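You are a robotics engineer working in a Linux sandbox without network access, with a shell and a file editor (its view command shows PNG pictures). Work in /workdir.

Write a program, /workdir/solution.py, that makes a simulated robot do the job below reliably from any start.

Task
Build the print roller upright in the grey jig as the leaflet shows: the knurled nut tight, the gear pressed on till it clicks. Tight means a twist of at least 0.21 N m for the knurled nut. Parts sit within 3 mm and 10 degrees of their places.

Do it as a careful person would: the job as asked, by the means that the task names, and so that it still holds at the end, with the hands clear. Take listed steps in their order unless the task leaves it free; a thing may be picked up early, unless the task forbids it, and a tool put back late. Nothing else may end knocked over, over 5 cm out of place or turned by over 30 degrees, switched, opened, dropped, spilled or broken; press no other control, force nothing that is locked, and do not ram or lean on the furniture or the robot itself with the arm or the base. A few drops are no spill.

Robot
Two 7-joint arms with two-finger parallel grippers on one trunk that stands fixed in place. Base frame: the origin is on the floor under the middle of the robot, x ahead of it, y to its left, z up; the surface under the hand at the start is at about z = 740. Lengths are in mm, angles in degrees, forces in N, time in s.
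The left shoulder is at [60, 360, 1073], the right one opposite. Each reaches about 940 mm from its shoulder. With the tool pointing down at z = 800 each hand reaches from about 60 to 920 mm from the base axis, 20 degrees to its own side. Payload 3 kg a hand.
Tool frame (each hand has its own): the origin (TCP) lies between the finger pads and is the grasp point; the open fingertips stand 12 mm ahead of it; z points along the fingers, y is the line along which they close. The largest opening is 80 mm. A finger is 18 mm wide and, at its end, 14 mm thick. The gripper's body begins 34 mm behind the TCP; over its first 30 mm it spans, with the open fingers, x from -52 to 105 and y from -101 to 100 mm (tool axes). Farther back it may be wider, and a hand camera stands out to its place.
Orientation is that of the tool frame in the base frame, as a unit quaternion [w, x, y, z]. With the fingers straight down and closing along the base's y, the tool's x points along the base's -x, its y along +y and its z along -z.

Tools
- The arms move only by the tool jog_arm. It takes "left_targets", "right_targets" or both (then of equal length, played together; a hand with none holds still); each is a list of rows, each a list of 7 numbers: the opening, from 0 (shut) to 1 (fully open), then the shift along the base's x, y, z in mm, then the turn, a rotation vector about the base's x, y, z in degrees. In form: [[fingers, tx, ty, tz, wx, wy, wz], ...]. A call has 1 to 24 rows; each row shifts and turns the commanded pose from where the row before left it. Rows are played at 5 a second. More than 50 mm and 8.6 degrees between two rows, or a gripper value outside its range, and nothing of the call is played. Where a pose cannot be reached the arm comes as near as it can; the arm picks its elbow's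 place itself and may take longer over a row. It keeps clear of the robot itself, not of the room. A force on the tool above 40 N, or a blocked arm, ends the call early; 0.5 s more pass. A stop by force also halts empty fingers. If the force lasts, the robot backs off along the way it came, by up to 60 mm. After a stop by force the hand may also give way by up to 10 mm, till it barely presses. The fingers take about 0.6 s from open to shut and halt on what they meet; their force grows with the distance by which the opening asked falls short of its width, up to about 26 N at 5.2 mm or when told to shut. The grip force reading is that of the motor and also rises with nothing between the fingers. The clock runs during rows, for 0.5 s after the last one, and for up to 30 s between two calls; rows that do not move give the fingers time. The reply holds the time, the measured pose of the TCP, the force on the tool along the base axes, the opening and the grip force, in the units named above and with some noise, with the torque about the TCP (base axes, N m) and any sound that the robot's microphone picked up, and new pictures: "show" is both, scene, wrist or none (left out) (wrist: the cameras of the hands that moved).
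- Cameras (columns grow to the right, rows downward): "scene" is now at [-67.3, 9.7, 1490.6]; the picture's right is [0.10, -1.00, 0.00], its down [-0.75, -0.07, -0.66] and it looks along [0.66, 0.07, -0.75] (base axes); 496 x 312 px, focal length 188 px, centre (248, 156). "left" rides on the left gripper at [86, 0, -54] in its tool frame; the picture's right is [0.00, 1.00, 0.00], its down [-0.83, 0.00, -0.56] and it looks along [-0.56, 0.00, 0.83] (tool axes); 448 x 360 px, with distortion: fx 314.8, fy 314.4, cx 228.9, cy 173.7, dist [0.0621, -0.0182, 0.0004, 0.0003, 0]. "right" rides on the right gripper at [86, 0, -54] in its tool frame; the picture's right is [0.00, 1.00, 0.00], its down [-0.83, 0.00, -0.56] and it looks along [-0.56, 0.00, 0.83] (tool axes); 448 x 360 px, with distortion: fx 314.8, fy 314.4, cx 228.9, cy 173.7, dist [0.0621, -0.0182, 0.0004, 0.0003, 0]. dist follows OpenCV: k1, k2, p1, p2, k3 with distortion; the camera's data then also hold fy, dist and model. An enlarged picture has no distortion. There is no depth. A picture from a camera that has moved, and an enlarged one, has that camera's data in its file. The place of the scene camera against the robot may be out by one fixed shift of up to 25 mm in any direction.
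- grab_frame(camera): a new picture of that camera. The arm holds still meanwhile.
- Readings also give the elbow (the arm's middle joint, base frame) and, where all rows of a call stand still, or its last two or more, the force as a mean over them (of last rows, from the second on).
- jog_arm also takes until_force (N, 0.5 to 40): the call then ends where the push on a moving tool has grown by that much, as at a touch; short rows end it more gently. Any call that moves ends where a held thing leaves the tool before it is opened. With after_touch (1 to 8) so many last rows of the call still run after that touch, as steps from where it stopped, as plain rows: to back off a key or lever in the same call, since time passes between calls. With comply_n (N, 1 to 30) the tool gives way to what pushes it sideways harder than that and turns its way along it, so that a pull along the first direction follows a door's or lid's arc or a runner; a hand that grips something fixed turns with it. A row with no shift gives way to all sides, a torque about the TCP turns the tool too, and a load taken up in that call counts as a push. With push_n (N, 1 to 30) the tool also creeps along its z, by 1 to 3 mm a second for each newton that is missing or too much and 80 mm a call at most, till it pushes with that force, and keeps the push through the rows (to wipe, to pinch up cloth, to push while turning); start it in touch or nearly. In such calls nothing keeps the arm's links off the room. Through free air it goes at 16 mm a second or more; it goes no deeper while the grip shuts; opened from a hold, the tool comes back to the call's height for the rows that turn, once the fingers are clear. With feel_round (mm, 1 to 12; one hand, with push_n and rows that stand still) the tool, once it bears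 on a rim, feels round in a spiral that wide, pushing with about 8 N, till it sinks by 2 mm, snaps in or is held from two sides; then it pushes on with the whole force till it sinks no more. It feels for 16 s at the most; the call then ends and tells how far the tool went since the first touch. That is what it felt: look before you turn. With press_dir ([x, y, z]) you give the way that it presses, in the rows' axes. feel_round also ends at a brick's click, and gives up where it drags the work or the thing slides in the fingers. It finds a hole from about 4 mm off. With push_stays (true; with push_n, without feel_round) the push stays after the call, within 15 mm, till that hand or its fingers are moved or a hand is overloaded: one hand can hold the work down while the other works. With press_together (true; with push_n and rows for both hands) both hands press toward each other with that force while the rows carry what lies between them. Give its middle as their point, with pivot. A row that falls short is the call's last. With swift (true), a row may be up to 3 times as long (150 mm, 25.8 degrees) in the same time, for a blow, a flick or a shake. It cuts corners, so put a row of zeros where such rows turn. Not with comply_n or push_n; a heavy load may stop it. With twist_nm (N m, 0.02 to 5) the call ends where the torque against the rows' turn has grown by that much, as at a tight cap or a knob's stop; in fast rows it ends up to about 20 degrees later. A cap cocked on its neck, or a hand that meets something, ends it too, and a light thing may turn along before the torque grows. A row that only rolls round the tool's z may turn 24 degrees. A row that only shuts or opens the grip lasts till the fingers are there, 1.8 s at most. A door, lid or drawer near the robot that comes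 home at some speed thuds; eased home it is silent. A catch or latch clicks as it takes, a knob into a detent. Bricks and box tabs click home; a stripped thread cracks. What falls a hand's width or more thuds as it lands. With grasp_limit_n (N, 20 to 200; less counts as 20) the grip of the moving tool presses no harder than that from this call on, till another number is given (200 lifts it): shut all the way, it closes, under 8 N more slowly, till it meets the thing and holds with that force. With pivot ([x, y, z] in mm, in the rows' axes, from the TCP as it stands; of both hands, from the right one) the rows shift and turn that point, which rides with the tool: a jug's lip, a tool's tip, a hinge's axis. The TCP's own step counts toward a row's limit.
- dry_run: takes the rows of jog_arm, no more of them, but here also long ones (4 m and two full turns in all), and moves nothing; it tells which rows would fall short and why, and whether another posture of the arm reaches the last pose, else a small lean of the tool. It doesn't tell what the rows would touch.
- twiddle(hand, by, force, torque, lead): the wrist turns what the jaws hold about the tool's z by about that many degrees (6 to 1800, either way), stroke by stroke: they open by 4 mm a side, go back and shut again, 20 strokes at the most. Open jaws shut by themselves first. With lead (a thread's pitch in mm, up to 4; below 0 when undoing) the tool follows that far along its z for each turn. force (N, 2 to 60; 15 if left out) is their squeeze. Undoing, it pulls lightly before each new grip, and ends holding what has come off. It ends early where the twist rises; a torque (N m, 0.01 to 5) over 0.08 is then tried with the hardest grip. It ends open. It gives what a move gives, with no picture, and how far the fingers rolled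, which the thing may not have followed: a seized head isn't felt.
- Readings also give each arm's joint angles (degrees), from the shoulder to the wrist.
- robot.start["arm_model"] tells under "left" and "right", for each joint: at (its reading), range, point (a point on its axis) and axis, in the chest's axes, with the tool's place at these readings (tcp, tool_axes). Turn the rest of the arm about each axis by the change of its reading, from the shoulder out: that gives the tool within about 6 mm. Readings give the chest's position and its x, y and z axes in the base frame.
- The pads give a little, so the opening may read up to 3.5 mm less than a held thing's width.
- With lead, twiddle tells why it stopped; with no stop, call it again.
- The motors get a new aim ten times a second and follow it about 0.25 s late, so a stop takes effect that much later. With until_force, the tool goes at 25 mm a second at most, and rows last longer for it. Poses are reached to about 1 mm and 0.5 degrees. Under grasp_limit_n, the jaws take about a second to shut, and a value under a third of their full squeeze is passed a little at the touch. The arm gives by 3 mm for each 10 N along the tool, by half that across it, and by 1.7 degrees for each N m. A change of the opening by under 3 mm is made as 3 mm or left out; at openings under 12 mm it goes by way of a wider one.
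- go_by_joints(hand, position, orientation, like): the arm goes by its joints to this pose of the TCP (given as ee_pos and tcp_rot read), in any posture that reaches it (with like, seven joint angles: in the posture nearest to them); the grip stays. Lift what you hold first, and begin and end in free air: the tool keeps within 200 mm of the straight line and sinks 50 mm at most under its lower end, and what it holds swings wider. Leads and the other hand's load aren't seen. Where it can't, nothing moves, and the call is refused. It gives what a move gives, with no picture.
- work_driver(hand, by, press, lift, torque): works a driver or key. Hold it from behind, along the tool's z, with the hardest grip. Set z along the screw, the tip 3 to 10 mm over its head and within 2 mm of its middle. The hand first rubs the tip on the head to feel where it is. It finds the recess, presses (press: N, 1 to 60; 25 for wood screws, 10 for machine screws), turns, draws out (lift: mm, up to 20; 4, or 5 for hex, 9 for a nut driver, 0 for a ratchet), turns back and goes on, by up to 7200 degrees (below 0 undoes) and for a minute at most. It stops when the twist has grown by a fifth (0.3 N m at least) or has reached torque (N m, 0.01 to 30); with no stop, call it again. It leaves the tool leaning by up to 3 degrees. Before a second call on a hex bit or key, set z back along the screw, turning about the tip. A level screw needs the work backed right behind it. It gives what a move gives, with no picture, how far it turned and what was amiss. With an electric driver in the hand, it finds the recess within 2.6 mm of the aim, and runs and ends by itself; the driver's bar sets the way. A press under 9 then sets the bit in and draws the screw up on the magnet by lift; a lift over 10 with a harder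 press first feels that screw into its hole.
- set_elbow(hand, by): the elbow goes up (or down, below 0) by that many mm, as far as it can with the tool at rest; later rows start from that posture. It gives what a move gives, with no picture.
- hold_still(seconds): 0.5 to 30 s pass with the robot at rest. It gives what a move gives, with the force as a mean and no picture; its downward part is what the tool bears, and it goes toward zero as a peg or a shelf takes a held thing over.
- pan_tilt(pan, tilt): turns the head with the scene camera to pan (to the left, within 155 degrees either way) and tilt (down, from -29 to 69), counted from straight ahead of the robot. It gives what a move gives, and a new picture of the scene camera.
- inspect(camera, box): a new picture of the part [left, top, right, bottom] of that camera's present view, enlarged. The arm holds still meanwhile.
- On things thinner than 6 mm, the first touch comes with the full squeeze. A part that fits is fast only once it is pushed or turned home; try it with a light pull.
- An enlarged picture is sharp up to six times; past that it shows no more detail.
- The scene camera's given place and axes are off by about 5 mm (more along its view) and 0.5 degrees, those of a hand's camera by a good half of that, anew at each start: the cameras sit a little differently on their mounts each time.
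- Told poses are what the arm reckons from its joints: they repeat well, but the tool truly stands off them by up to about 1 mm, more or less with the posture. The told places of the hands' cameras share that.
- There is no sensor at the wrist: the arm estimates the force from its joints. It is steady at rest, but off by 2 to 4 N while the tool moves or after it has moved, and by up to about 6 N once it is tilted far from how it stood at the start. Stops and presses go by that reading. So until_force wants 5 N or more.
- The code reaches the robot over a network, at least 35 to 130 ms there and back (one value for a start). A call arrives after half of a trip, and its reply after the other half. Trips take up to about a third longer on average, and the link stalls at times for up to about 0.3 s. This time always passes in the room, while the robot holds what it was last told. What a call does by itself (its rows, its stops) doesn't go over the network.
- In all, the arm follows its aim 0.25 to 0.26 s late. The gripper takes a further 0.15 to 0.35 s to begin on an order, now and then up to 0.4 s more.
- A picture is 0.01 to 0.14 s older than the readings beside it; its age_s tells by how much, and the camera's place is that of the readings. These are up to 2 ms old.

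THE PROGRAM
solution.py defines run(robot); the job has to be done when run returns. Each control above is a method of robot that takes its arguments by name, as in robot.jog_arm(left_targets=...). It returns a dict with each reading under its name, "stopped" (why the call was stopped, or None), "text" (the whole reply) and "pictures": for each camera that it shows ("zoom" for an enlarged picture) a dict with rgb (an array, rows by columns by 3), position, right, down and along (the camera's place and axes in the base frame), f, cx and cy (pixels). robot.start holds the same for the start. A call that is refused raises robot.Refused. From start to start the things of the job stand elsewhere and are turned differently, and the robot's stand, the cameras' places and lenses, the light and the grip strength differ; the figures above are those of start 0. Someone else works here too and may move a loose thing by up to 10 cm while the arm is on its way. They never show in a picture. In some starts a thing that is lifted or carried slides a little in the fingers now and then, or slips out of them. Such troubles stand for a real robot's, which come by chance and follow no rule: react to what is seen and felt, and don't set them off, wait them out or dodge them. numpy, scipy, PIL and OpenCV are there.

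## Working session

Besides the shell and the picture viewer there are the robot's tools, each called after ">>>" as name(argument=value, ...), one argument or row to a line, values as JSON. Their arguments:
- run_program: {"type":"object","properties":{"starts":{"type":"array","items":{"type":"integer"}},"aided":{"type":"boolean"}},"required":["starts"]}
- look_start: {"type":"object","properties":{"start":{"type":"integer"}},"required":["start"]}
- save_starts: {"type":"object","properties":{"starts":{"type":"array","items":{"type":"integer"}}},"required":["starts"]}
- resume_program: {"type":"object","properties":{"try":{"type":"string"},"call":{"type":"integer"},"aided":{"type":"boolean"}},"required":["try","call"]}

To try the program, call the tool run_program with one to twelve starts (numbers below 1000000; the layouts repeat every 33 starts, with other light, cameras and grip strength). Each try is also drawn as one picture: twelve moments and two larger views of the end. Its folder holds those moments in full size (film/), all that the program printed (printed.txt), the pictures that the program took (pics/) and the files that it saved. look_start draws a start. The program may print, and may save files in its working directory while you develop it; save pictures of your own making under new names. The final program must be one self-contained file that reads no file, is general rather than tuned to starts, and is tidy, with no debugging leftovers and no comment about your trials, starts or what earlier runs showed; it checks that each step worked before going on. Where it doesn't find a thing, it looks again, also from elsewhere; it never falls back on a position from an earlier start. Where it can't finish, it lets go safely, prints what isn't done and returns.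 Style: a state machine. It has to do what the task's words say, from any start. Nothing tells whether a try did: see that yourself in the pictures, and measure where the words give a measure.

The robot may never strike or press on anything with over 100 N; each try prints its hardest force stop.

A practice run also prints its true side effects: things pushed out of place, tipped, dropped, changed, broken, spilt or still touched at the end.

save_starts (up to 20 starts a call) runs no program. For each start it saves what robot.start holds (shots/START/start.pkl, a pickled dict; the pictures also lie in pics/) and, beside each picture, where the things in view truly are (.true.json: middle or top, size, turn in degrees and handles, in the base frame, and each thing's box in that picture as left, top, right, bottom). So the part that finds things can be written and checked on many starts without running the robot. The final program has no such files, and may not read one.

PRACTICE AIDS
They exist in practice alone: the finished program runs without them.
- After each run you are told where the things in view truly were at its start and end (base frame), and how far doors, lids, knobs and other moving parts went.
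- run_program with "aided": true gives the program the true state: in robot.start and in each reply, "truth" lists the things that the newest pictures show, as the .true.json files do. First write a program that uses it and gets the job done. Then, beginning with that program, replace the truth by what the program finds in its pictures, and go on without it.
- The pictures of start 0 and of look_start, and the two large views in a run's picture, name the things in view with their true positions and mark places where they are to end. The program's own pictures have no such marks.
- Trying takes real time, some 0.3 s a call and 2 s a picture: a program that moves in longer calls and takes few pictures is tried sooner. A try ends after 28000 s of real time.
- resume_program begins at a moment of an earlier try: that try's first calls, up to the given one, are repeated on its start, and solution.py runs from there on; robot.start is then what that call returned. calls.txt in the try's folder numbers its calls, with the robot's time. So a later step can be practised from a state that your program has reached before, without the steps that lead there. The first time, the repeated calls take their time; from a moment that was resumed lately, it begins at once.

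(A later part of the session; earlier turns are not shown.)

```bash
cd /workdir && cat src/d_things.py src/e_body.py
```

```text
# ---------------------------------------------------------------- the things of the job
# A solid is (frame, half sizes, rounding): a box whose footprint is widened by `rounding` all round.

def box(low, high):
    return pose(np.add(low, high) / 2), np.subtract(high, low) / 2, 0.0


def drum(diameter, low, high):
    return pose((0, 0, (low + high) / 2)), np.array([0, 0, (high - low) / 2]), diameter / 2


def placed(frame, solids):
    return [(frame @ own, half, rounding) for own, half, rounding in solids]


@dataclass(frozen=True, eq=False)
class Kind:
    name: str
    width: float            # between the fingers
    height: float           # of its frame over what it lies on
    period: float           # the turn after which it looks the same; 0 if it is round
    outline: np.ndarray     # its edges as seen from above, in its frame
    sketch: np.ndarray      # a rough, level outline to search for
    solids: list
    proof: float            # the share of its outline that has to be seen
    tint: tuple = ()        # bounds of its brightness, redness and blueness against the table
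    rests: tuple = ((0, 0),)    # by how much it may lie raised and pitched


@dataclass(eq=False)
class Thing:
    kind: Kind
    frame: np.ndarray

    @property
    def place(self):
        return self.frame[:3, 3]

    @property
    def solids(self):
        return placed(self.frame, self.kind.solids)


def part(name, width, height, period, rim, hole, proof, tint):
    """A kind of flat part with a hole. Its frame lies in the middle of its top face."""
    sketch = np.concatenate([circle(width, count=64), circle(2 * norm(hole[:, 0], axis=1).mean(), count=32)])
    return Kind(name, width, height, period, np.concatenate([rim, hole]), sketch, [drum(width + 1, -height, 0)],
                proof, tint)


def teeth(count, root, tip):
    corners = ((-0.34, root), (-0.16, tip), (0.16, tip), (0.34, root))
    return polygon([turn(Z, (tooth + share) * 360 / count) @ X * radius
                    for tooth in range(count) for share, radius in corners], 1)


def flanks(start, end, count):
    """A line and its mirror image across the x-z plane."""
    return np.concatenate([line(start, end, count) * [1, side, 1] for side in (1, -1)])


def rung(x, half_width, height, count=6):
    return line((x, -half_width, height), (x, half_width, height), count)


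DISC = part("bearer disc", 52.8, 8, 90, circle(52.8), square(14.8), 0.72, ((-0.6, 1.5), (-0.2, 0.2), (-0.25, 0.25)))
RED = part("red ring", 51.5, 20, 90, circle(51.5), square(14.8), 0.65, ((-1.2, 0.6), (0.45, 1.5), (-0.4, 0.2)))
BLUE = part("blue ring", 51.5, 20, 90, circle(51.5), square(14.8), 0.65, ((-1.2, 0.6), (-0.9, -0.1), (0.25, 0.9)))
SPACER = part("white spacer", 36, 9, 0, circle(36), circle(20.8), 0.7, ((0.0, 1.5), (-0.2, 0.2), (-0.25, 0.25)))
NUT = part("knurled nut", 31.5, 12, 0, circle(31.5), circle(10.4), 0.55, ((-1.0, 0.8), (0.0, 0.45), (-1.6, -0.4)))
GEAR = part("gear", 43.5, 11, 18, teeth(20, 18, 22), circle(7.7, count=24), 0.45,
            ((-2.0, -0.25), (-0.2, 0.2), (-0.2, 0.25)))
PARTS = [DISC, RED, BLUE, SPACER, NUT, GEAR]

# The spindle's frame lies in its middle, with x toward its tip. It rests in its cradle, or aslant on the table.
SPINDLE = Kind("spindle", 14, 29, 360,
               np.concatenate([flanks((-64, 7, 7), (60, 7, 7), 24), flanks((52, 7, 7), (58, 4.7, 4.7), 3),
                               flanks((-87, 6, 6), (-70, 6, 6), 5), flanks((74, 3.5, 0), (87, 3.5, 0), 5),
                               rung(52, 7, 7), rung(58, 4.7, 4.7), rung(-87, 6, 6), rung(-90, 4.5, 4.5),
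                               *(circle(28, x, 24)[7:18] @ turn(Y, -90) for x in (-68, -64))]),
               np.concatenate([flanks((-70, 7, 3), (60, 7, 3), 24), flanks((-90, 6, 3), (-70, 6, 3), 8),
                               flanks((58, 4, 3), (90, 4, 3), 6), rung(-90, 6, 3, 8), rung(54, 7, 3),
                               rung(-69, 14, 3, 10), rung(-63, 14, 3, 10)]),
               [box((-90, -7, -7), (90, 7, 7)), box((-68, -14, -14), (-64, 14, 14))],
               0.68, rests=((0, 0), (-19, 3.4)))

# The jig's frame lies on top of its socket.
JIG = Kind("jig", 40, 30, 90, np.concatenate([square(40, 0, 8), square(12.5, -1, 12)]),
           np.concatenate([square(40, 0, 12), square(13.5, 0, 6)]),
           [box((-45, -45, -30), (45, 45, -21)), box((-20, -20, -30), (20, 20, 0))], 0.65)
FOOT, COLLAR, THREAD, TIP = -20, 6, 142, 160    # heights on the standing spindle, over the jig's frame
CRADLE = [box((-58, -19, -29), (50, 19, -23)),      # in the frame of the spindle that lies in it
          box((-56, -17, -29), (-44, 17, 3)), box((36, -17, -29), (48, 17, 3))]
OTHER_WORK = [box((170, -100, -30), (800, 62, 10)), box((295, -150, -30), (800, 150, 40))]      # behind the jig

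# The leaflet's frame lies in the middle of its lower edge. It leans back, and the wall is right behind it.
SHEET = pose(axes=turn(X, 62))
LEAFLET_OUTLINE = apply(SHEET, np.concatenate([line((210, 0, 0), (-210, 0, 0), 20),
                                               line((-210, 0, 0), (-210, 200, 0)), line((210, 200, 0), (210, 0, 0))]))
LEAFLET = placed(SHEET, [box((-214, 0, -60), (214, 302, 3))]) + [box((-214, 50, 0), (214, 200, 90))]
WALL = [box((-2000, 205, -740), (2000, 400, 1500))]

BUILD = [SPINDLE, DISC, RED, SPACER, BLUE, SPACER, RED, SPACER, BLUE, DISC, NUT, GEAR]      # as the leaflet shows


def has_colour(view, kind, frame):
    """Whether the face around a part's hole has the colour of its kind, and is lighter than the hole."""
    face, table, hole = (np.log(view.colour(apply(frame, circle(size)[:, 0])) + 5)
                         for size in (0.75 * kind.width, kind.width + 40, 3))
    red, green, blue = face - table
    tint = (red + green + blue) / 3, red - green, blue - green
    return all(low < value < high for value, (low, high) in zip(tint, kind.tint)) and face.mean() > hole.mean()


def measure(view, kind, frame):
    """The exact frame of a thing that shows within some mm of a frame, and the share of its outline seen there."""
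    yaws = span(kind.period / 2, kind.period / 16) if kind in PARTS and kind.period else span(4, 1)
    nudges = grid(span(6, 1.2), span(6, 1.2), 0, 0, 0, yaws if kind.period else 0)
    fits = []
    for rise, pitch in kind.rests:
        place = view.at_height(frame[:3, 3], TABLE + kind.height + rise)
        rough, _ = search([view], kind.outline, pose(place, turn(Z, heading(frame[:, 0])) @ turn(Y, pitch)), nudges, 1.2)
        fits.append(settle([view], kind.outline, rough, (3, 3, 0.3, 0, 0, 5 * bool(kind.period))))
    return max(fits, key=lambda fit: fit[1])


def find(top_view, kind):
    """The frames of the things of a kind that a picture shows, the clearest first."""
    view = top_view.view
    yaws = [0] if kind in PARTS else np.arange(-kind.period / 2, kind.period / 2, 5)
    matches = [(score, shifted(frame, shift))
               for frame in (pose((0, 0, TABLE + kind.height), turn(Z, yaw)) for yaw in yaws)
               for score, shift in top_view.matches(apply(frame, kind.sketch), 0.35 if kind in PARTS else 0.48)]
    frames = [frame for _, frame in sorted(matches, key=lambda match: -match[0])]
    frames = [frame for frame in frames if has_colour(view, kind, frame)] if kind in PARTS else frames[:3]
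    fits = sorted((measure(view, kind, frame) for frame in frames), key=lambda fit: -fit[1])
    return [frame for frame, share in fits
            if share > kind.proof and view.shows(apply(frame, kind.outline[:, 0])).mean() > 0.75]


def find_leaflet(views, jig):
    """The frame of the leaflet, which stands to the left of the jig."""
    frame = pose((jig[0, 3], jig[1, 3] + 220, TABLE))
    for nudges, gap in ((grid(span(240, 10), span(120, 10), 0, 0, 0, span(12, 3)), 8),
                        (grid(span(12, 2), span(12, 2), 0, 0, 0, span(3, 0.6)), 2.5)):
        frame, score = search(views, LEAFLET_OUTLINE, frame, nudges, gap, sign=1)
    return frame if score > 0.6 else None


class Bench:
    """What is known of the work place."""

    def __init__(self):
        self.things = []        # the loose ones
        self.jig = self.leaflet = self.cradle = None
        self.built = 0          # how many steps of BUILD are done

    def of_kind(self, kind):
        return [thing for thing in self.things if thing.kind is kind]

    def missing(self):
        needed = BUILD[self.built:]
        return [kind for kind in dict.fromkeys(needed) if len(self.of_kind(kind)) < needed.count(kind)]

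    def notice(self, view):
        """Takes in what a picture shows, and returns the loose things in it."""
        top_view, seen = TopView(view), []
        for kind in PARTS + [SPINDLE] * (SPINDLE in self.missing()):
            frames = [frame for frame in find(top_view, kind) if not self.hides(view, frame)]
            seen += [Thing(kind, frame) for frame in frames[:BUILD[self.built:].count(kind)]]
        self.things = seen + [thing for thing in self.things
                              if all(norm(thing.place - new.place) > 20 for new in seen if new.kind is thing.kind)]
        if self.cradle is None and self.of_kind(SPINDLE):
            self.cradle = self.of_kind(SPINDLE)[0].frame
        return seen

    def hides(self, view, frame):
        """Whether the line of sight to a frame ends on the leaflet, with its drawings of parts, or on the roller."""
        if self.leaflet is None:
            return False
        sight = np.insert(np.linspace(view.place, frame[:3, 3], 60), 3, 0, axis=1)
        return gaps(placed(self.leaflet, LEAFLET) + self.roller(self.built), sight).min() <= 0

    def seat(self, step):
        """The frame in which the thing of a step ends."""
        if step == 0:
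            return nudged(self.jig, (0, 0, (FOOT + TIP) / 2, 0, -90, 0))
        top = TIP - 4 if BUILD[step] is GEAR else COLLAR + sum(kind.height for kind in BUILD[1:step + 1])
        return nudged(self.jig, (0, 0, top, 0, 0, 90 if BUILD[step] in (NUT, GEAR) else 0))

    def roller(self, built):
        """The solids of the roller after so many steps."""
        return [solid for step in range(built) for solid in placed(self.seat(step), BUILD[step].solids)]

    def solids(self, without=(), built=None):
        """All that the arms keep clear of. Until the leaflet is found, that is all below its top."""
        trunk = [box((-200, -140, 0), (60, 140, 1600)), *(placed(pose((60, y, 0)), [drum(180, 0, 980)])[0] for y in (-360, 360))]
        if self.leaflet is None:
            return [*trunk, box((200, -2000, 0), (2000, 2000, 1015)), box((-2000, 520, 0), (2000, 900, 2000))]
        return ([*trunk, box((-2000, -2000, 0), (2000, 2000, TABLE - 12))] + self.roller(built or self.built)
                + placed(self.jig, JIG.solids + OTHER_WORK) + ([] if self.cradle is None else placed(self.cradle, CRADLE))
                + placed(self.leaflet, LEAFLET) + placed(pose(self.leaflet[:3, 3]), WALL)
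                + [solid for thing in self.things if thing not in without for solid in thing.solids])


# ---------------------------------------------------------------- the shape and the kinematics of an arm

def lean(toward, degrees):
    """Tool axes with the camera on the side `toward`, and the fingers leaning that way from straight down."""
    return turn(Z, toward) @ turn(Y, -degrees) @ turn(X, 180)


def shell(low, high, padding):
    """Points (x, y, z, padding) all over the surface of a box."""
    points = grid(*(np.linspace(a, b, 2 + int((b - a) / 14)) for a, b in zip(low, high)), padding)
    return points[((points[:, :3] == low) | (points[:, :3] == high)).any(1)]


@cache
def hand_points(opening):
    finger = np.concatenate([shell((-9, opening / 2, -10), (9, opening / 2 + 15, 12), 2),
                             shell((-10, opening / 2 + 8, -34), (10, opening / 2 + 26, -22), 2)])
    return np.concatenate([finger, finger * [1, -1, 1, 1],
                           shell((-18, -101, -95), (18, 101, -34), 5),      # body
                           shell((-52, -18, -80), (-28, 18, -38), 5),       # box on its back
                           shell((30, -16, -90), (110, 16, -54), 5),        # camera
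                           grid(0, (-75, 75), -125, 30),                    # fittings behind the body
                           grid(0, 0, (-105, -140, -175, -210, -245), 55)])  # wrist


def gaps(solids, points):
    """How far each point (x, y, z, padding) is from the nearest solid, up to 30 mm."""
    flat = points.reshape(-1, 4)
    nearest = np.full(len(flat), 30.0)
    for frame, half, rounding in solids:
        near = np.flatnonzero(flat[:, 2] - flat[:, 3] < frame[2, 3] + abs(frame[2, :3]) @ half + 30)
        over = np.maximum(abs(apply(inv(frame), flat[near, :3])) - half, 0)
        gap = np.hypot(np.maximum(np.hypot(over[:, 0], over[:, 1]) - rounding, 0), over[:, 2])
        nearest[near] = np.minimum(nearest[near], gap - flat[near, 3])
    return nearest.reshape(points.shape[:-1])


def padded(frames, points):
    """Points (x, y, z, padding) of each of several frames, in the base's axes."""
    moved = apply(frames, points[:, :3])
    return np.concatenate([moved, np.broadcast_to(points[:, 3:], moved.shape[:-1] + (1,))], axis=-1)


class Chain:
    """The joints of an arm. Its methods take many postures at once."""

    SEEDS = np.array([(0, 10, 0, 110, forearm, 60, wrist)
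                      for forearm, wrist in ((0, -160), (0, -50), (0, 60), (-130, 0), (130, -90))], float)

    def __init__(self, model, chest):
        self.at = np.array(model["at"])
        self.low, self.high = np.array(model["range"]).T + [[4], [-4]]
        self.points = apply(chest, np.array(model["point"]))
        self.axes = unit(np.array(model["axis"])) @ chest[:3, :3].T
        self.tool = chest @ pose(model["tcp"], Rotation.from_matrix(np.transpose(model["tool_axes"])).as_matrix())

    def forward(self, postures):
        """The tool's frames, and a point on each joint's axis and its direction."""
        frames, points, axes = pose(np.zeros((len(postures), 3))), [], []
        for point, axis, angles in zip(self.points, self.axes, (postures - self.at).T):
            points.append(apply(frames, point))
            axes.append(frames[:, :3, :3] @ axis)
            spin = turn(axis, angles[:, None])
            frames = frames @ pose(point - spin @ point, spin)
        return frames @ self.tool, np.stack(points, axis=1), np.stack(axes, axis=1)

    def solve(self, goals, postures):
        """Postures with a high elbow that reach the goals, found from the given ones; nan where there is none."""
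        weights = np.array([1, 1, 1, 5, 5, 5])
        for zeal in np.r_[np.ones(30), np.linspace(1, 0, 10), np.zeros(10)]:
            tools, points, axes = self.forward(postures)
            misses = step_between(tools, goals) * weights
            rates = np.concatenate([np.radians(np.cross(axes, tools[:, None, :3, 3] - points)), axes], -1) * weights
            rates *= ((postures > self.low) & (postures < self.high))[..., None]
            wish = 0.5 * (postures.clip(self.low + 25, self.high - 25) - postures)
            wish[:, :3] += 2 * np.radians(np.cross(axes, points[:, 3:4] - points))[:, :3, 2]
            rest = misses - np.einsum("nj,njk->nk", zeal * wish, rates)
            damped = np.swapaxes(rates, 1, 2) @ rates + 0.02 * np.eye(6)
            change = zeal * wish + (rates @ np.linalg.solve(damped, rest[..., None]))[..., 0]
            change *= 20 / np.maximum(abs(change).max(1, keepdims=True), 20)
            postures = (postures + change).clip(self.low, self.high)
        return np.where(norm(misses, axis=1, keepdims=True) < 0.3, postures, np.nan)

    def postures(self, goals):
        """For each goal the least twisted posture that reaches it; nan where there is none."""
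        found = self.solve(np.repeat(goals, len(self.SEEDS), axis=0), np.tile(self.SEEDS, (len(goals), 1)))
        found = found.reshape(len(goals), -1, 7)
        twist = np.nan_to_num(abs(found[..., [0, 2, 4]]).sum(-1), nan=np.inf)
        return found[np.arange(len(goals)), twist.argmin(1)]

    def links(self, postures):
        """Balls (x, y, z, radius) around the elbow, the forearm and the wrist's joint."""
        _, points, axes = self.forward(postures)
        elbow, wrist = points[:, 3], points[:, 4]
        centres = [elbow + share * (wrist - elbow) + side * axes[:, joint]
                   for share, joint in ((0, 3), (0.3, 3), (0.6, 5), (0.8, 5), (1, 5)) for side in (-55, 55)]
        return np.insert(np.stack(centres, axis=1), 3, 70.0, axis=-1)
```

```bash
cd /workdir && cat src/f_arm.py
```

```text
# ---------------------------------------------------------------- an arm at work

OPEN = 80           # the widest opening
HOVER = 70          # how far over a grasp the hand arrives and leaves
MARGIN = 12         # kept from everything while travelling


class Trouble(Exception):
    """A step did not work."""


class Arm:
    def __init__(self, robot, side, rest):
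        self.robot, self.side, self.rest = robot, side, rest
        chest = pose(robot.start["chest position"], np.transpose(robot.start["chest axes"]))
        self.chain = Chain(robot.start["arm_model"][side], chest)
        self.mount = None       # the camera's frame on the tool
        self.opening = OPEN
        self.load = None        # the held thing, with its frame on the tool
        self.heard = ""
        self.read(robot.start)

    def read(self, reply):
        """Takes the readings from a reply, and notices when the load is gone."""
        w, *xyz = reply[f"{self.side}_tcp_rot"]
        self.tool = pose(reply[f"{self.side}_ee_pos"], Rotation.from_quat([*xyz, w]).as_matrix())
        self.posture = np.array(reply[f"{self.side}_joint angles"], float)
        self.width = reply[f"{self.side}_width"]
        self.heard += str(reply.get("heard") or "")
        if self.load and ("left the tool" in (reply["stopped"] or "") or self.width < self.load.kind.width - 6):
            name, self.load = self.load.kind.name, None
            raise Trouble(f"the {name} slipped out of the fingers")
        return reply

    # seeing

    def look(self):
        self.read(self.robot.hold_still(seconds=0.7))
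        picture = self.robot.grab_frame(camera=self.side)["pictures"][self.side]
        if self.mount is None and self.opening == OPEN:
            self.mount = true_mount(picture)
        return View(picture, self.tool @ (CAMERA_MOUNT if self.mount is None else self.mount))

    def look_closely(self, place, radius):
        """An enlarged view of what lies around a place."""
        view = self.look()
        half = radius * view.focal[0] / view.depth(place) * view.size / view.size[1]
        corners = (view.project(place) + [-half, half]).clip(0, view.size)
        reply = self.robot.inspect(camera=self.side, box=[int(value) for value in corners.flat])
        return View(reply["pictures"]["zoom"], pose(view.place, view.axes.T))

    # moving

    def jog(self, steps, **options):
        """Plays steps as rows. Returns whether a touch that was asked for ended them."""
        rows = np.insert(steps, 0, self.opening / OPEN, axis=1)
        for some in np.array_split(rows, -(-len(rows) // 24)):
            stopped = self.read(self.robot.jog_arm(**{f"{self.side}_targets": some.tolist()}, **options))["stopped"]
            if stopped and not options:
                raise Trouble(f"the {self.side} arm was stopped: {stopped}")
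            if stopped:
                return True
        return False

    def glide(self, goal, pace=20, **options):
        """Goes straight to a frame, by `pace` mm a row. Returns whether a touch ended the move."""
        step = step_between(self.tool, goal)
        count = 1 + int(max(norm(step[:3]) / pace, norm(step[3:]) / 4))
        return self.jog(np.tile(step / count, (count, 1)), **options)

    def feel(self, goal, force=8):
        """Goes gently toward a frame until it touches something. Returns by how many mm it fell short."""
        self.glide(goal, pace=3.5, until_force=force)
        return norm(step_between(self.tool, goal)[:3])

    def rise(self, height):
        if self.tool[2, 3] < height:
            self.glide(shifted(self.tool, Z * (height - self.tool[2, 3])))

    def set_fingers(self, opening):
        self.opening, self.load = opening, None
        self.jog(np.zeros((4, 6)))

    def grip(self, thing):
        self.set_fingers(0)
        if not -4.5 < self.width - thing.kind.width < 6:
            raise Trouble(f"the fingers closed to {self.width:.0f} mm, not on the {thing.kind.name}")
        frame = inv(self.tool) @ thing.frame
        aslant = np.degrees(np.arcsin(frame[1, 2]))     # the pads turn it square to themselves
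        self.load = Thing(thing.kind, nudged(frame, (0, 0, 0, -aslant, 0, 0)))

    # planning

    def solids(self):
        """The arm as an obstacle for the other one."""
        balls = [*self.chain.links(self.posture[None])[0], (*apply(self.tool, -110 * Z), 130)]
        return [solid for *centre, radius in balls for solid in placed(pose(centre), [drum(2 * radius, -radius, radius)])]

    def rate(self, tools, opening, solids, lift=HOVER):
        """How well the hand can come down by `lift` to each of some frames: 0 with ease, -inf not at all."""
        room = np.min([gaps(solids, padded(shifted(tools, Z * lift * share), hand_points(opening))).min(1)
                       for share in (0, 0.3, 0.65, 1)], axis=0)
        marks, free = np.full(len(tools), -np.inf), np.flatnonzero(room > 0)
        if len(free):
            low = self.chain.postures(tools[free])
            free, low = free[~np.isnan(low[:, 0])], low[~np.isnan(low[:, 0])]
        if len(free):
            high = self.chain.solve(shifted(tools[free], Z * lift), low)
            fits = ~np.isnan(high[:, 0]) & (gaps(solids, self.chain.links(low)).min(1) > 0)
            slack = np.minimum(low - self.chain.low, self.chain.high - low).min(1)
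            wants = (np.array([[8], [50], [15]]) - [room[free], low[:, 3], slack]).clip(min=0)     # room, bend, slack
            marks[free] = np.where(fits, [-0.2, -0.02, -0.02] @ wants ** 2, -np.inf)
        return marks

    def room(self, postures, solids):
        """How far the arm and its load are from the nearest solid in each posture."""
        points = [hand_points(self.load.kind.width if self.load else self.opening)]
        for frame, half, rounding in self.load.solids if self.load else ():
            corner = half + [rounding, rounding, 0]
            points.append(padded(frame, shell(-corner, corner, 2)))
        hand = padded(self.chain.forward(postures)[0], np.concatenate(points))
        return gaps(solids, np.concatenate([hand, self.chain.links(postures)], axis=1)).min(1)

    def route(self, goal, solids):
        """Postures from here to the goal between which the joints can go straight, clear of the solids."""
        end = self.chain.postures(goal[None])[0]
        if np.isnan(end[0]):
            raise Trouble(f"the {self.side} hand can't reach its goal")
        nodes = []
        for frame, posture in ((self.tool, self.posture), (goal, end)):
            inward = unit((self.chain.points[0] - frame[:3, 3]) * [1, 1, 0])
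            detours = grid((0, 80, 160, 250), (0, 70, 180), (0, 120))[1:] @ [Z, inward, -Y]
            vias = self.chain.solve(shifted(frame, detours), np.tile(posture, (len(detours), 1)))
            vias = np.vstack([posture, vias[~np.isnan(vias[:, 0])]])
            nodes.append([tuple(posture), *map(tuple, vias[self.room(vias, solids) > MARGIN])])

        @cache
        def clear(start, stop):
            room = self.room(np.linspace(start, stop, 2 + int(abs(np.subtract(stop, start)).max())), solids)
            return (room > np.linspace(*room[[0, -1]].clip(max=MARGIN), len(room)) - 1).all()

        routes = [(nodes[0][0], first, second, nodes[1][0]) for first, second in itertools.product(*nodes)]
        for route in sorted(routes, key=lambda route: norm(np.diff(route, axis=0)[:, :6], axis=1).sum()):
            if all(map(clear, route, route[1:])):
                return np.array(list(dict.fromkeys(route)))
        raise Trouble(f"the {self.side} hand finds no clear way")

    def travel(self, goal, solids):
        """Goes to a frame on a planned way, easing in and out of each leg."""
        route = self.route(goal, solids)
        for start, stop in zip(route, route[1:]):
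            steps = step_between(*(self.chain.forward(np.linspace(start, stop, 21))[0][cut] for cut in np.s_[:-1, 1:]))
            count = 2 + int(30 * max(norm(steps[:, :3], axis=1).max() / 40, norm(steps[:, 3:], axis=1).max() / 7.5))
            shares = np.linspace(0, 1, count + 1)[:, None]
            shares = shares ** 2 * (3 - 2 * shares)
            tools, points, _ = self.chain.forward(start + shares * (stop - start))
            self.jog(step_between(tools[:-1], tools[1:]))
            sag = points[-1, 3, 2] - self.chain.forward(self.posture[None])[1][0, 3, 2]
            if sag > 15:
                self.read(self.robot.set_elbow(hand=self.side, by=float(sag)))
            if norm(step_between(self.tool, tools[-1])) > 12:
                raise Trouble(f"the {self.side} hand fell short of its way")
        self.glide(goal)
```

```bash
cd /workdir && cat src/g_job.py
```

```text
# ---------------------------------------------------------------- grasps

SLANT = 40          # of the fingers that thread a part, so that the spindle passes in front of the palm
HIGH = 1070         # a height at which the hands are over everything


def over(thing, toward, slant, short=0.0):
    """The tool's frame for a grasp of a lying part, with the fingertips just over the table."""
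    axes = lean(toward, slant)
    drop = (hand_points(opening_for(thing.kind))[:, :3] @ -axes[2]).max()
    return pose(thing.place + Z * (drop + 1.5 - thing.kind.height) - turn(Z, toward) @ X * short, axes)


def opening_for(kind):
    return kind.width + (22 if kind is SPINDLE else 14)


def mounting_grasps(thing):
    """The grasps in which a thing can go straight onto the roller, and what speaks against each."""
    if thing.kind is SPINDLE:
        rolls = span(30, 2.5)
        tools = [nudged(thing.frame, (0, 0, 0, 180 + roll, 0, 0)) @ pose(-2 * Z) for roll in rolls]
        lowest = [apply(tool, hand_points(opening_for(SPINDLE))[:, :3])[:, 2].min() for tool in tools]
        return np.array([shifted(tool, Z * max(TABLE + 1.5 - low, 0)) for tool, low in zip(tools, lowest)]), abs(rolls) / 1.5
    if thing.kind in (NUT, GEAR):
        tools = [over(thing, heading(thing.frame[:, 0]) + toward, 0) for toward in range(9, 360, 18)]
    else:
        tools = [over(thing, heading(thing.frame[:, 0]) + toward, SLANT, short=2)
                 for toward in range(0, 360, thing.kind.period or 15)]
    return np.array(tools), np.array([abs(wrap(heading(tool[:, 0]) - 80)) / 60 for tool in tools])


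def any_grasps(thing):
    """The grasps in which a part can be moved elsewhere, and what speaks against each."""
    ways = [(toward, *way) for toward in range(0, 360, 10)
            for way in ((0, 0), (15, 0), (28, 0), (40, 2), (45, thing.kind.height / 2))]
    return np.array([over(thing, *way) for way in ways]), np.dot(ways, [0, 0.02, 0.3])


def squared(thing, tool):
    """A thing with the one of its look-alike frames whose x is nearest to the tool's."""
    yaw = wrap(heading(tool[:, 0]) - heading(thing.frame[:, 0]))
    period = thing.kind.period
    return Thing(thing.kind, nudged(thing.frame, (0, 0, 0, 0, 0, yaw - wrap(yaw, period) if period else yaw)))


@dataclass
class Plan:
    thing: Thing
    arm: Arm
    tool: np.ndarray    # the grasp
    mounting: bool      # onto the roller, or else to a better place on the table
    mark: float         # how easy it is; -inf if it is impossible


# ---------------------------------------------------------------- the state machine

class Job:
    """Each state is a method that does one step, checks it and returns the next state."""

    STATIONS = ((400, 320), (400, 0), (620, 0), (840, 0), (840, 300), (620, 320))
    MORE_STATIONS = ((510, 430), (330, 420), (330, 160), (330, -130), (510, -150), (730, -150), (900, 150), (680, 160))
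    MOST_TROUBLES = 25

    def __init__(self, robot):
        self.robot, self.bench = robot, Bench()
        self.left = Arm(robot, "left", pose((400, 280, 1100), lean(90, 0)))
        self.right = Arm(robot, "right", pose((400, -430, 1100), lean(180, 0)))
        self.arm = self.right       # the one at work
        self.plan = None
        self.lost_at = None         # where a thing was before it went missing

    def run(self):
        state, troubles = self.prepare, 0
        while state:
            try:
                state = state()
            except (Trouble, self.robot.Refused) as trouble:
                print(f"{state.__name__}: {trouble}")
                troubles += 1
                state = None if state == self.give_up else self.recover if troubles < self.MOST_TROUBLES else self.give_up
        left = [kind.name for kind in BUILD[self.bench.built:]]
        print(f"Not done: {', '.join(left)}" if left else "The print roller is built.")

    # helpers of the states

    def go(self, arm, goal):
        """Takes an arm to a frame, once the other one is out of its way."""
        other = self.left if arm is self.right else self.right
        if self.arm is other:
            other.travel(other.rest, self.bench.solids() + arm.solids())
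            self.arm = arm
        arm.travel(goal, self.bench.solids() + other.solids())

    def look_down_at(self, place):
        """A view from high up of a place on the table; None if the left hand can't get one."""
        ways = grid(range(0, 360, 45), (34, 20, 5))
        tools = np.array([pose((0, 0, HIGH), lean(*way)) for way in ways])
        cameras = tools @ CAMERA_MOUNT
        aims = cameras[:, :3, 3] + cameras[:, :3, 2] * (TABLE - cameras[:, 2, 3:]) / cameras[:, 2, 2:3]
        tools = shifted(tools, (*place[:2], TABLE) - aims)
        marks = self.left.rate(tools, OPEN, self.bench.solids(), lift=0) + 0.2 * ways[:, 1]
        marks -= 0.01 * norm(step_between(self.left.tool, tools)[:, 3:], axis=1)
        if marks.max() == -np.inf:
            return None
        self.go(self.left, tools[marks.argmax()])
        return self.left.look()

    def plan_for(self, thing, mounting, without=(), built=None):
        """The best way to take a thing."""
        tools, drawbacks = mounting_grasps(thing) if mounting else any_grasps(thing)
        solids = self.bench.solids([thing, *without], built)
        arms = {self.left: 0} if mounting else {self.left: 6, self.right: 10}       # with the bother they mean
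        marks = np.array([arm.rate(tools, opening_for(thing.kind), solids) - drawbacks - arms[arm] for arm in arms])
        arm, best = np.unravel_index(marks.argmax(), marks.shape)
        return Plan(thing, list(arms)[arm], tools[best], mounting, marks.max())

    def plans(self):
        """What might be taken next, in order of preference."""
        bench = self.bench
        parts = sorted((thing for thing in bench.things if thing.kind in PARTS), key=lambda thing: thing.place[0])
        for thing in parts:         # first the parts that the standing roller would make hard to get at
            if bench.built == 0 and thing.place[0] > bench.jig[0, 3] - 100:
                now = self.plan_for(thing, False)
                if all(now.mark > self.plan_for(thing, way, built=len(BUILD)).mark + 1 for way in (True, False)):
                    yield now
        ways = [(thing, mounting) for mounting in (True, False) for thing in bench.of_kind(BUILD[bench.built])
                if mounting or thing in parts]
        yield max((self.plan_for(*way) for way in ways), key=lambda plan: plan.mark)
        for thing, mounting in ways:        # at last the neighbours that are in the hand's way
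            plan = self.plan_for(thing, mounting, without=parts)
            hand = padded(plan.tool, hand_points(opening_for(thing.kind)))
            for other in parts:
                if plan.mark > -np.inf and other is not thing and gaps(other.solids, hand).min() <= 0:
                    yield self.plan_for(other, False)

    def free_place(self):
        """The tool's frame that sets the load down where it can be taken for mounting."""
        arm, kind, solids = self.arm, self.arm.load.kind, self.bench.solids(built=len(BUILD))
        places = apply(self.bench.jig, grid(range(-390, -110, 25), range(-290, 130, 25), kind.height - JIG.height))
        others = np.array([thing.place for thing in self.bench.things] + [self.bench.jig[:3, 3]])
        space = norm(places[:, None] - others, axis=-1).min(1)
        merit = np.minimum(space, 130) - 0.1 * norm(places - arm.tool[:3, 3], axis=1)
        for index in np.argsort(-merit):
            if space[index] < 70:
                continue
            frames = np.array([pose(places[index], turn(Z, yaw)) for yaw in range(0, 360, 15)])
            tools = frames @ inv(arm.load.frame)
            marks = arm.rate(tools, opening_for(kind), solids) - 0.02 * norm(step_between(arm.tool, tools)[:, 3:], axis=1)
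            for best in np.argsort(-marks)[:4]:
                if marks[best] > -np.inf and self.plan_for(Thing(kind, frames[best]), True, built=len(BUILD)).mark > -4:
                    return tools[best]
        raise Trouble(f"there is no free place for the {kind.name}")

    def measure_load(self):
        """Sees how the load really sits between the fingers. Returns whether it was seen."""
        arm, kind = self.arm, self.arm.load.kind
        view = arm.look()
        frame = arm.tool @ arm.load.frame
        spread = (3, 1, 3, 0, 3, 1) if kind is SPINDLE else (3, 1, 3, 1, 3, 3 * bool(kind.period))
        for nudges in (grid(span(9, 1), span(1, 1), span(9, 1), 0, span(12, 3), 0),
                       grid(span(1, 0.5), span(1, 0.5), span(1, 1), 0, 0, span(8, 1) if spread[5] > 1 else 0)):
            frame, _ = search([view], kind.outline, frame, nudges, 0.8)
        frame, share = settle([view], kind.outline, frame, spread, (1.2, 0.7, 0.5))
        if share > 0.8 * kind.proof:
            arm.load.frame = inv(arm.tool) @ frame
        return share > 0.8 * kind.proof

    def over_jig(self, height, axes):
        return self.bench.jig @ pose(Z * height, axes)

    # the states

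    def prepare(self):
        for arm in (self.left, self.right):
            arm.rise(HIGH)
        return self.survey

    def survey(self):
        """Looks over the whole table for the jig, the leaflet and the loose things."""
        bench, views = self.bench, []
        for stations in (self.STATIONS, self.MORE_STATIONS):
            views += filter(None, map(self.look_down_at, stations))
            jigs = (frame for view in reversed(views) for frame in find(TopView(view), JIG))
            bench.jig = next(jigs, None)
            bench.leaflet = None if bench.jig is None else find_leaflet(views, bench.jig)
            if bench.leaflet is not None:
                for view in views:
                    bench.notice(view)
                return self.locate_socket
        raise Trouble("the jig and the leaflet aren't both in sight")

    def locate_socket(self):
        """Measures the socket where the camera will see the held parts, so that its errors cancel."""
        for height in (110, 30):
            self.go(self.left, self.over_jig(height, lean(0, SLANT)))
            frame, share = measure(self.left.look(), JIG, self.bench.jig)
            if share < 0.8 * JIG.proof:
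                self.bench.leaflet = None
                raise Trouble("the jig isn't where it was seen")
            self.bench.jig = frame
        self.left.rise(frame[2, 3] + 110)
        return self.choose

    def seek(self):
        """Looks for what is missing: where it was lost, and then everywhere."""
        stations = sorted(self.STATIONS + self.MORE_STATIONS, key=lambda place: norm(place - self.arm.tool[:2, 3]))
        for place in [self.arm.tool[:2, 3], *stations]:
            if view := self.look_down_at(place):
                self.bench.notice(view)
            if not self.bench.missing():
                return self.choose
        print(f"Not found: {', '.join(kind.name for kind in self.bench.missing())}")
        return self.give_up

    def choose(self):
        if self.bench.built == len(BUILD):
            return self.withdraw
        if self.bench.missing():
            return self.seek
        self.plan = next((plan for plan in self.plans() if plan.mark > -np.inf), None)
        if self.plan is None:
            print(f"No hand can get at the {BUILD[self.bench.built].name}.")
            return self.give_up
        return self.approach

    def approach(self):
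        """Goes over the thing and sees that it and its neighbours still lie as planned."""
        plan, arm = self.plan, self.plan.arm
        self.go(arm, shifted(plan.tool, Z * HOVER))
        view = arm.look()
        frame, share = measure(view, plan.thing.kind, plan.thing.frame)
        self.bench.notice(view)
        self.bench.things = [thing for thing in self.bench.things
                             if thing.kind is not plan.thing.kind or norm(thing.place - plan.thing.place) > 20]
        if share < 0.9 * plan.thing.kind.proof:
            raise Trouble(f"the {plan.thing.kind.name} isn't where it was")
        thing = squared(Thing(plan.thing.kind, frame), plan.thing.frame)
        self.bench.things.append(thing)
        plan.thing, plan.tool = thing, thing.frame @ inv(plan.thing.frame) @ plan.tool
        room = gaps(self.bench.solids([thing]), padded(plan.tool, hand_points(opening_for(thing.kind)))).min()
        return self.pick if room > -1.5 and norm(step_between(arm.tool, plan.tool)[3:]) < 10 else self.choose

    def pick(self):
        plan, arm = self.plan, self.plan.arm
        arm.set_fingers(opening_for(plan.thing.kind))
        arm.glide(shifted(plan.tool, Z * 45))
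        if arm.feel(plan.tool) > 3.5:
            raise Trouble(f"the fingers don't get down beside the {plan.thing.kind.name}")
        self.bench.things.remove(plan.thing)
        arm.grip(squared(plan.thing, plan.tool))
        arm.glide(shifted(plan.tool, Z * HOVER), pace=12)
        return self.mount if plan.mounting else self.set_aside

    def set_aside(self):
        arm = self.arm
        tool = self.free_place()
        frame = tool @ arm.load.frame
        self.go(arm, shifted(tool, Z * HOVER))
        self.measure_load()
        if arm.feel(frame @ inv(arm.load.frame)) > 5:
            raise Trouble(f"something lies where the {arm.load.kind.name} was to go")
        self.bench.things.append(Thing(arm.load.kind, frame))
        arm.set_fingers(opening_for(arm.load.kind))
        arm.rise(tool[2, 3] + HOVER)
        arm.set_fingers(OPEN)
        return self.choose

    def mount(self):
        """Lowers the spindle into its socket or a part onto the spindle, feeling around where it meets a rim."""
        arm, kind, jig = self.left, self.left.load.kind, self.bench.jig
        seat = self.bench.seat(self.bench.built)
        free = -FOOT if kind is SPINDLE else jig[2, 3] + TIP + kind.height - seat[2, 3]
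        self.go(arm, shifted(seat, Z * (free + 25)) @ inv(arm.load.frame))
        if not self.measure_load():
            raise Trouble(f"the {kind.name} doesn't sit well in the fingers")
        tool = seat @ inv(arm.load.frame)
        # It is lowered to `aim` mm over its seat, and is on its way home once it is within `enough`.
        aim, enough = {SPINDLE: (0, 5), NUT: (6, 14.5), GEAR: (0, 6)}.get(kind, (1.5, 6))
        barred = max(jig[2, 3] + TIP - 95 - tool[2, 3], 0) * (kind is not SPINDLE)     # by the camera's bracket
        arm.glide(shifted(tool, Z * (free + 5)))
        arm.heard = ""
        for x, y, yaw in FEELING:
            tool = shifted(turned_about(seat, yaw) @ inv(arm.load.frame), (x, y, 0))
            arm.glide(shifted(tool, Z * (arm.tool[2, 3] - tool[2, 3])))
            if aim + arm.feel(shifted(tool, Z * (aim + barred))) < enough:
                break
            arm.rise(arm.tool[2, 3] + 5)
        else:
            raise Trouble(f"the {kind.name} doesn't go on")
        if kind is NUT:
            return self.tighten
        arm.set_fingers(OPEN)
        if kind is SPINDLE:
            arm.glide(arm.tool @ pose((20, 0, -50)))
        else:
            arm.rise(jig[2, 3] + TIP + 35)
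        return self.press if kind is GEAR else self.inspect

    def tighten(self):
        """Screws the nut down until it twice in a row takes the torque."""
        arm, holds = self.left, 0
        arm.load = None
        for _ in range(8):
            reply = arm.read(self.robot.twiddle(hand=arm.side, by=720, force=15, torque=TORQUE, lead=1.5))
            holds = holds + 1 if "torque asked for" in (reply["stopped"] or "") else 0
            if holds == 2:
                break
        arm.set_fingers(OPEN)
        arm.rise(self.bench.jig[2, 3] + TIP + 35)
        if holds < 2:
            raise Trouble("the nut doesn't get tight")
        return self.inspect

    def press(self):
        """Presses the gear home with the fingertips, one on each side of the pin."""
        arm = self.left
        top = self.bench.seat(self.bench.built) @ pose(12 * Z, lean(0, 0))
        self.go(arm, shifted(top, 30 * Z))
        arm.set_fingers(13)
        arm.glide(shifted(top, 8 * Z))
        for force in (22, 30, 36):
            if "snap" not in arm.heard:
                arm.glide(shifted(top, -Z * force), pace=1.5, until_force=force)
                arm.glide(shifted(top, 8 * Z))
        arm.glide(shifted(top, 30 * Z))
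        arm.set_fingers(OPEN)
        if "snap" not in arm.heard:
            raise Trouble("the gear doesn't click")
        return self.inspect

    def inspect(self):
        """Sees from above whether the thing of this step sits where it belongs."""
        kind = BUILD[self.bench.built]
        seat = self.over_jig(COLLAR, np.eye(3)) if kind is SPINDLE else self.bench.seat(self.bench.built)
        rim = circle(28) if kind is SPINDLE else kind.outline[norm(kind.outline[:, 0], axis=1) > 12]
        self.go(self.left, shifted(self.over_jig(TIP + 35, lean(0, SLANT)), -20 * X))
        view = self.left.look_closely(seat[:3, 3], 36)
        frame, _ = search([view], rim, seat, grid(span(2, 0.5), span(2, 0.5), 0, 0, 0, span(9, 1.5) if kind is GEAR else 0), 0.6)
        frame, share = settle([view], rim, frame, (1, 1, 2, 0, 0, 2 * (kind is GEAR)), (1, 0.6, 0.4))
        if share > 0.45 and norm(step_between(seat, frame)[:3]) < 3:
            self.bench.built += 1
        return self.choose

    def recover(self):
        """Gets the hand clear after a trouble, and goes on from what it then holds and sees."""
        arm, bench = self.arm, self.bench
        if bench.leaflet is None:
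            return self.prepare
        at_roller = norm((arm.tool - bench.jig)[:2, 3]) < 40
        arm.rise(bench.jig[2, 3] + TIP + 45 if at_roller else TABLE + 20 + HOVER)
        if arm.load:
            return self.mount if arm.load.kind is SPINDLE else self.set_aside
        arm.set_fingers(OPEN)
        return self.inspect if at_roller and bench.built < len(BUILD) else self.choose

    def give_up(self):
        """Sets down what is held and takes the hands away."""
        if self.arm.load:
            self.set_aside()
        return self.withdraw()

    def withdraw(self):
        self.go(self.arm, self.arm.rest)


TORQUE = 0.32
FEELING = [(0, 0, 0), (0, 0, 4), (0, 0, -4)] + [(*(turn(Z, angle) @ X * reach)[:2], 0)
                                                for reach in (1.5, 3) for angle in range(0, 360, 60)]


def turned_about(frame, yaw):
    return pose(frame[:3, 3], turn(Z, yaw) @ frame[:3, :3])


def run(robot):
    Job(robot).run()
```

```bash
cd /workdir && cat dev/wrap.py && cat dev/off.py && cat dev/dv.py
```

```text
# ======== development logging
import time as _t
np.set_printoptions(precision=1, suppress=True, linewidth=200)
_NM={'bearer':DISC,'red print':RED,'blue print':BLUE,'white sp':SPACER,'knurled':NUT,'black dr':GEAR,'square sp':SPINDLE}
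class _Rob:
    def __init__(s,r): s.r=r; s.start=r.start; s.Refused=r.Refused; s.n=0; s.t=0; s.truth=[]; s.log=open('log.txt','w'); s.pics={}
    def __getattr__(s,name):
        f=getattr(s.r,name)
        def g(**k):
            r=f(**k); s.n+=1; s.t=r.get('time_s',s.t)
            if r.get('truth') and r.get('pictures'): s.truth=r['truth']
            ex={a:b for a,b in r.items() if b and (a in('stopped','heard','fingers rolled','strokes') or 'reach' in a or 'short' in a)}
            if ex or name in('set_elbow',): s.say('   ',name,{a:b for a,b in k.items() if 'targets' not in a},ex,r.get('left_ee_pos'),r.get('left_contact_force'),r.get('left_wrist_torque'))
            return r
        return g
    def say(s,*a): print(f'{s.n} {s.t:.0f}s',*a,file=s.log,flush=True)
def _true(rob,kind,place):
    ts=[t for t in rob.truth if any(t['name'].startswith(n) and k is kind for n,k in _NM.items())]
    if ts:
        t=min(ts,key=lambda t:norm(t['centre']-place)); return f"true {t['centre']} yaw {wrap(t['yaw'],90)} tilt {t['tilt']}"
    return ''
def _fr(f): return f"{f[:3,3]} az{heading(f[:,0]):.1f} up{f[:3,2]*57.3}"
def _patch(cls,name,after):
    f=getattr(cls,name)
    def g(self,*a,**k):
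        t0=_t.process_time()
        try: r=f(self,*a,**k)
        except Trouble as e: self.robot.say('!!',name,e); raise
        after(self,r,a,_t.process_time()-t0); return r
    g.__name__=name; setattr(cls,name,g)
_patch(Arm,'route',lambda s,r,a,t: setattr(s,'_r',r))
_patch(Arm,'travel',lambda s,r,a,t: s.robot.say('    travel',s.side,len(s._r),s.tool[:3,3],s.posture.astype(int),(s.posture-s._r[-1]).astype(int),f'{t:.1f}'))
_patch(Arm,'feel',lambda s,r,a,t: s.robot.say('    feel',f'{r:.1f}',s.tool[:3,3]))
_patch(Arm,'grip',lambda s,r,a,t: s.robot.say('    grip',s.width,s.load.frame[:3,3]))
_patch(Job,'measure_load',lambda s,r,a,t: s.robot.say('  load',r,_last[-1][1],s.arm.load.frame[:3,3],_fr(s.arm.tool@s.arm.load.frame),_true(s.robot,s.arm.load.kind,s.arm.tool[:3,3])))
_patch(Job,'choose',lambda s,r,a,t: s.robot.say('choose',s.bench.built,r.__name__,s.plan and (s.plan.thing.kind.name,s.plan.arm.side,s.plan.mounting,round(float(s.plan.mark),1),_fr(s.plan.tool)),len(s.bench.things),f'{t:.1f}'))
_patch(Job,'approach',lambda s,r,a,t: s.robot.say('  approach',r.__name__,_fr(s.plan.thing.frame),_true(s.robot,s.plan.thing.kind,s.plan.thing.place)))
_patch(Job,'survey',lambda s,r,a,t: s.robot.say('survey',_fr(s.bench.jig),_fr(s.bench.leaflet),[(t.kind.name[:3],t.place[:2].astype(int).tolist()) for t in s.bench.things],f'{t:.1f}'))
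_patch(Job,'locate_socket',lambda s,r,a,t: s.robot.say('socket',_fr(s.bench.jig),_last[-1][1],s.left.mount[:3,3]))
_patch(Job,'inspect',lambda s,r,a,t: s.robot.say('  inspect',s.bench.built,_fr(_last[-1][0]),_last[-1][1]))
_last=[]; _settle=settle
def settle(*a,**k):
    f,s=_settle(*a,**k); _last[:]=[(f,round(float(s),2))]; return f,s
_V=View.__init__; _views=[]
def _vi(self,picture,camera,**k):
    _V(self,picture,camera,**k)
    if not k: _views.append((_R[0].n,{a:b for a,b in picture.items() if a!='rgb'},camera,_R[0].truth))
View.__init__=_vi; _R=[]
def run(robot):
    import pickle
    r=_Rob(robot); _R[:]=[r]
    try: Job(r).run()
    finally: pickle.dump(_views,open('views.pkl','wb'))
# offline planner check on all layouts with a fake robot
from dv import *
NM={'bearer':DISC,'red print':RED,'blue print':BLUE,'white sp':SPACER,'knurled':NUT,'black dr':GEAR,'square sp':SPINDLE}
def layout(s):
    th={}
    for c in ['scene','left','right']:
        for t in json.load(open(f'/workdir/shots/{s}/pics/000_{c}.true.json'))['things']: th[(t['name'],tuple(t['centre']))]=t
    return list(th.values())
class R: 
    class Refused(Exception): pass
def setup(s):
    r=R(); r.start=pickle.load(open(f'/workdir/shots/{s}/start.pkl','rb')); j=Job(r); b=j.bench
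    for t in layout(s):
        c=np.array(t['centre'])
        for n,k in NM.items():
            if t['name'].startswith(n): b.things.append(Thing(k,pose((*c[:2],TABLE+k.height),turn(Z,t['yaw']))))
        if t['name']=='leaflet': b.leaflet=nudged(pose(c,turn(Z,t['yaw'])),(0,-95,-133,0,0,0))
    b.cradle=b.of_kind(SPINDLE)[0].frame; b.jig=shifted(b.cradle,(2,-135,1))
    if b.leaflet is None: b.leaflet=shifted(b.cradle,(0,45,-29))
    for a in(j.left,j.right): a.tool=a.rest; a.posture=a.chain.postures(a.rest[None])[0]
    j.arm=j.left
    return j
def travel(self,goal,solids):
    t0=time.time(); r=self.route(goal,solids); self.posture=r[-1]; self.tool=goal; LOG.append((len(r),time.time()-t0))
Arm.travel=travel; LOG=[]
if __name__=='__main__':
  for s in map(int,sys.argv[1:]) if sys.argv[1:] else range(33):
    j=setup(s); b=j.bench; out=[]; t0=time.time(); LOG.clear()
    try:
        for h in(110,30,110): j.go(j.left,j.over_jig(h,lean(0,SLANT)))
        while b.built<12 and len(out)<30:
            p=next((p for p in j.plans() if p.mark>-np.inf),None)
            if p is None: raise Trouble(f'no plan {BUILD[b.built].name} {[t.place for t in b.of_kind(BUILD[b.built])]}')
            a=p.arm; k=p.thing.kind; j.go(a,shifted(p.tool,Z*HOVER)); q=a.chain.solve(p.tool[None],a.posture[None])[0]
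            room=gaps(b.solids([p.thing]),padded(p.tool,hand_points(opening_for(k)))).min()
            b.things.remove(p.thing); f=inv(p.tool)@squared(p.thing,p.tool).frame; a.load=Thing(k,nudged(f,(0,0,0,-np.degrees(np.arcsin(f[1,2])),0,0))); assert abs(a.load.frame[1,2])<0.1,a.load.frame
            d=f"[az{heading(p.tool[:,0]):.0f} l{np.degrees(np.arcsin(p.tool[2,0])):.0f} r{np.degrees(np.arcsin(-p.tool[2,1])):.0f} gap{room:.0f} j4={q[3]:.0f}]"
            if p.mounting:
                seat=b.seat(b.built); free=20 if k is SPINDLE else 930+k.height-seat[2,3]
                j.go(a,shifted(seat,Z*(free+25))@inv(a.load.frame)); a.load=None; b.built+=1
                if k is SPINDLE:
                    out.append('spindle'+d+str(a.posture.astype(int))); a.tool=a.tool@pose((-25,0,-50)); a.posture=a.chain.solve(a.tool[None],a.posture[None])[0]
                elif room<3 or q[3]<45: out.append('!'+k.name[:3]+d)
                j.go(a,shifted(j.over_jig(TIP+35,lean(0,SLANT)),-20*X))
            else:
                t=j.free_place(); j.go(a,shifted(t,Z*HOVER)); b.things.append(Thing(k,t@a.load.frame)); a.load=None
                out.append(f"{b.built}:{a.side[0]}-{k.name[:3]}{p.thing.place[:2].astype(int)}"+d)
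        j.withdraw()
    except Trouble as e: out.append(f'FAIL@{b.built} {e}')
    print(s,f'{time.time()-t0:.0f}s',f'{max([0]+[l[1] for l in LOG]):.1f}',' '.join(out),flush=True)
import glob,pickle,json,sys,os,time
for f in sorted(glob.glob('/workdir/src/*.py')): exec(compile(open(f).read(),f,'exec'),globals())
np.set_printoptions(precision=2,suppress=True,linewidth=200)
def load(run):
    idx,T=pickle.load(open(f'/workdir/runs/{run}/idx.pkl','rb'))
    for k,d in idx.items():
        d['rgb']=cv2.imread(f'/workdir/runs/{run}/{k}.png')[:,:,::-1].copy(); d['tool']=pose(*d['tcp'])
    return idx,T
def draw(v,M,k=1,col=(0,255,0),im=None):
    if im is None: im=cv2.resize(v.image[:,:,::-1].astype(np.uint8),None,fx=k,fy=k,interpolation=cv2.INTER_CUBIC)
    for u in v.project(M[:,0]):
        if np.abs(u).max()<5000: cv2.circle(im,tuple(int(round(((a+.5)*k-.5)*16)) for a in u),16,col,-1,cv2.LINE_AA,4)
    return im
def tile(ims,c,out='/workdir/dev/a.png'):
    H=max(i.shape[0] for i in ims);W=max(i.shape[1] for i in ims)
    ims=[np.pad(i,((0,H-i.shape[0]),(0,W-i.shape[1]),(0,0))) for i in ims]
    while len(ims)%c: ims.append(ims[0]*0)
    cv2.imwrite(out,np.vstack([np.hstack(ims[i:i+c]) for i in range(0,len(ims),c)]))
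def q2m(q): return Rotation.from_quat([q[1],q[2],q[3],q[0]]).as_matrix()
R15=['014_start0','014_start19']+[f'015_start{s}' for s in (1,2,4,5,6,8,11,13,16,25,27,31)]
R25=[f'025_start{s}' for s in (33,36,40,42,43,45)]
```

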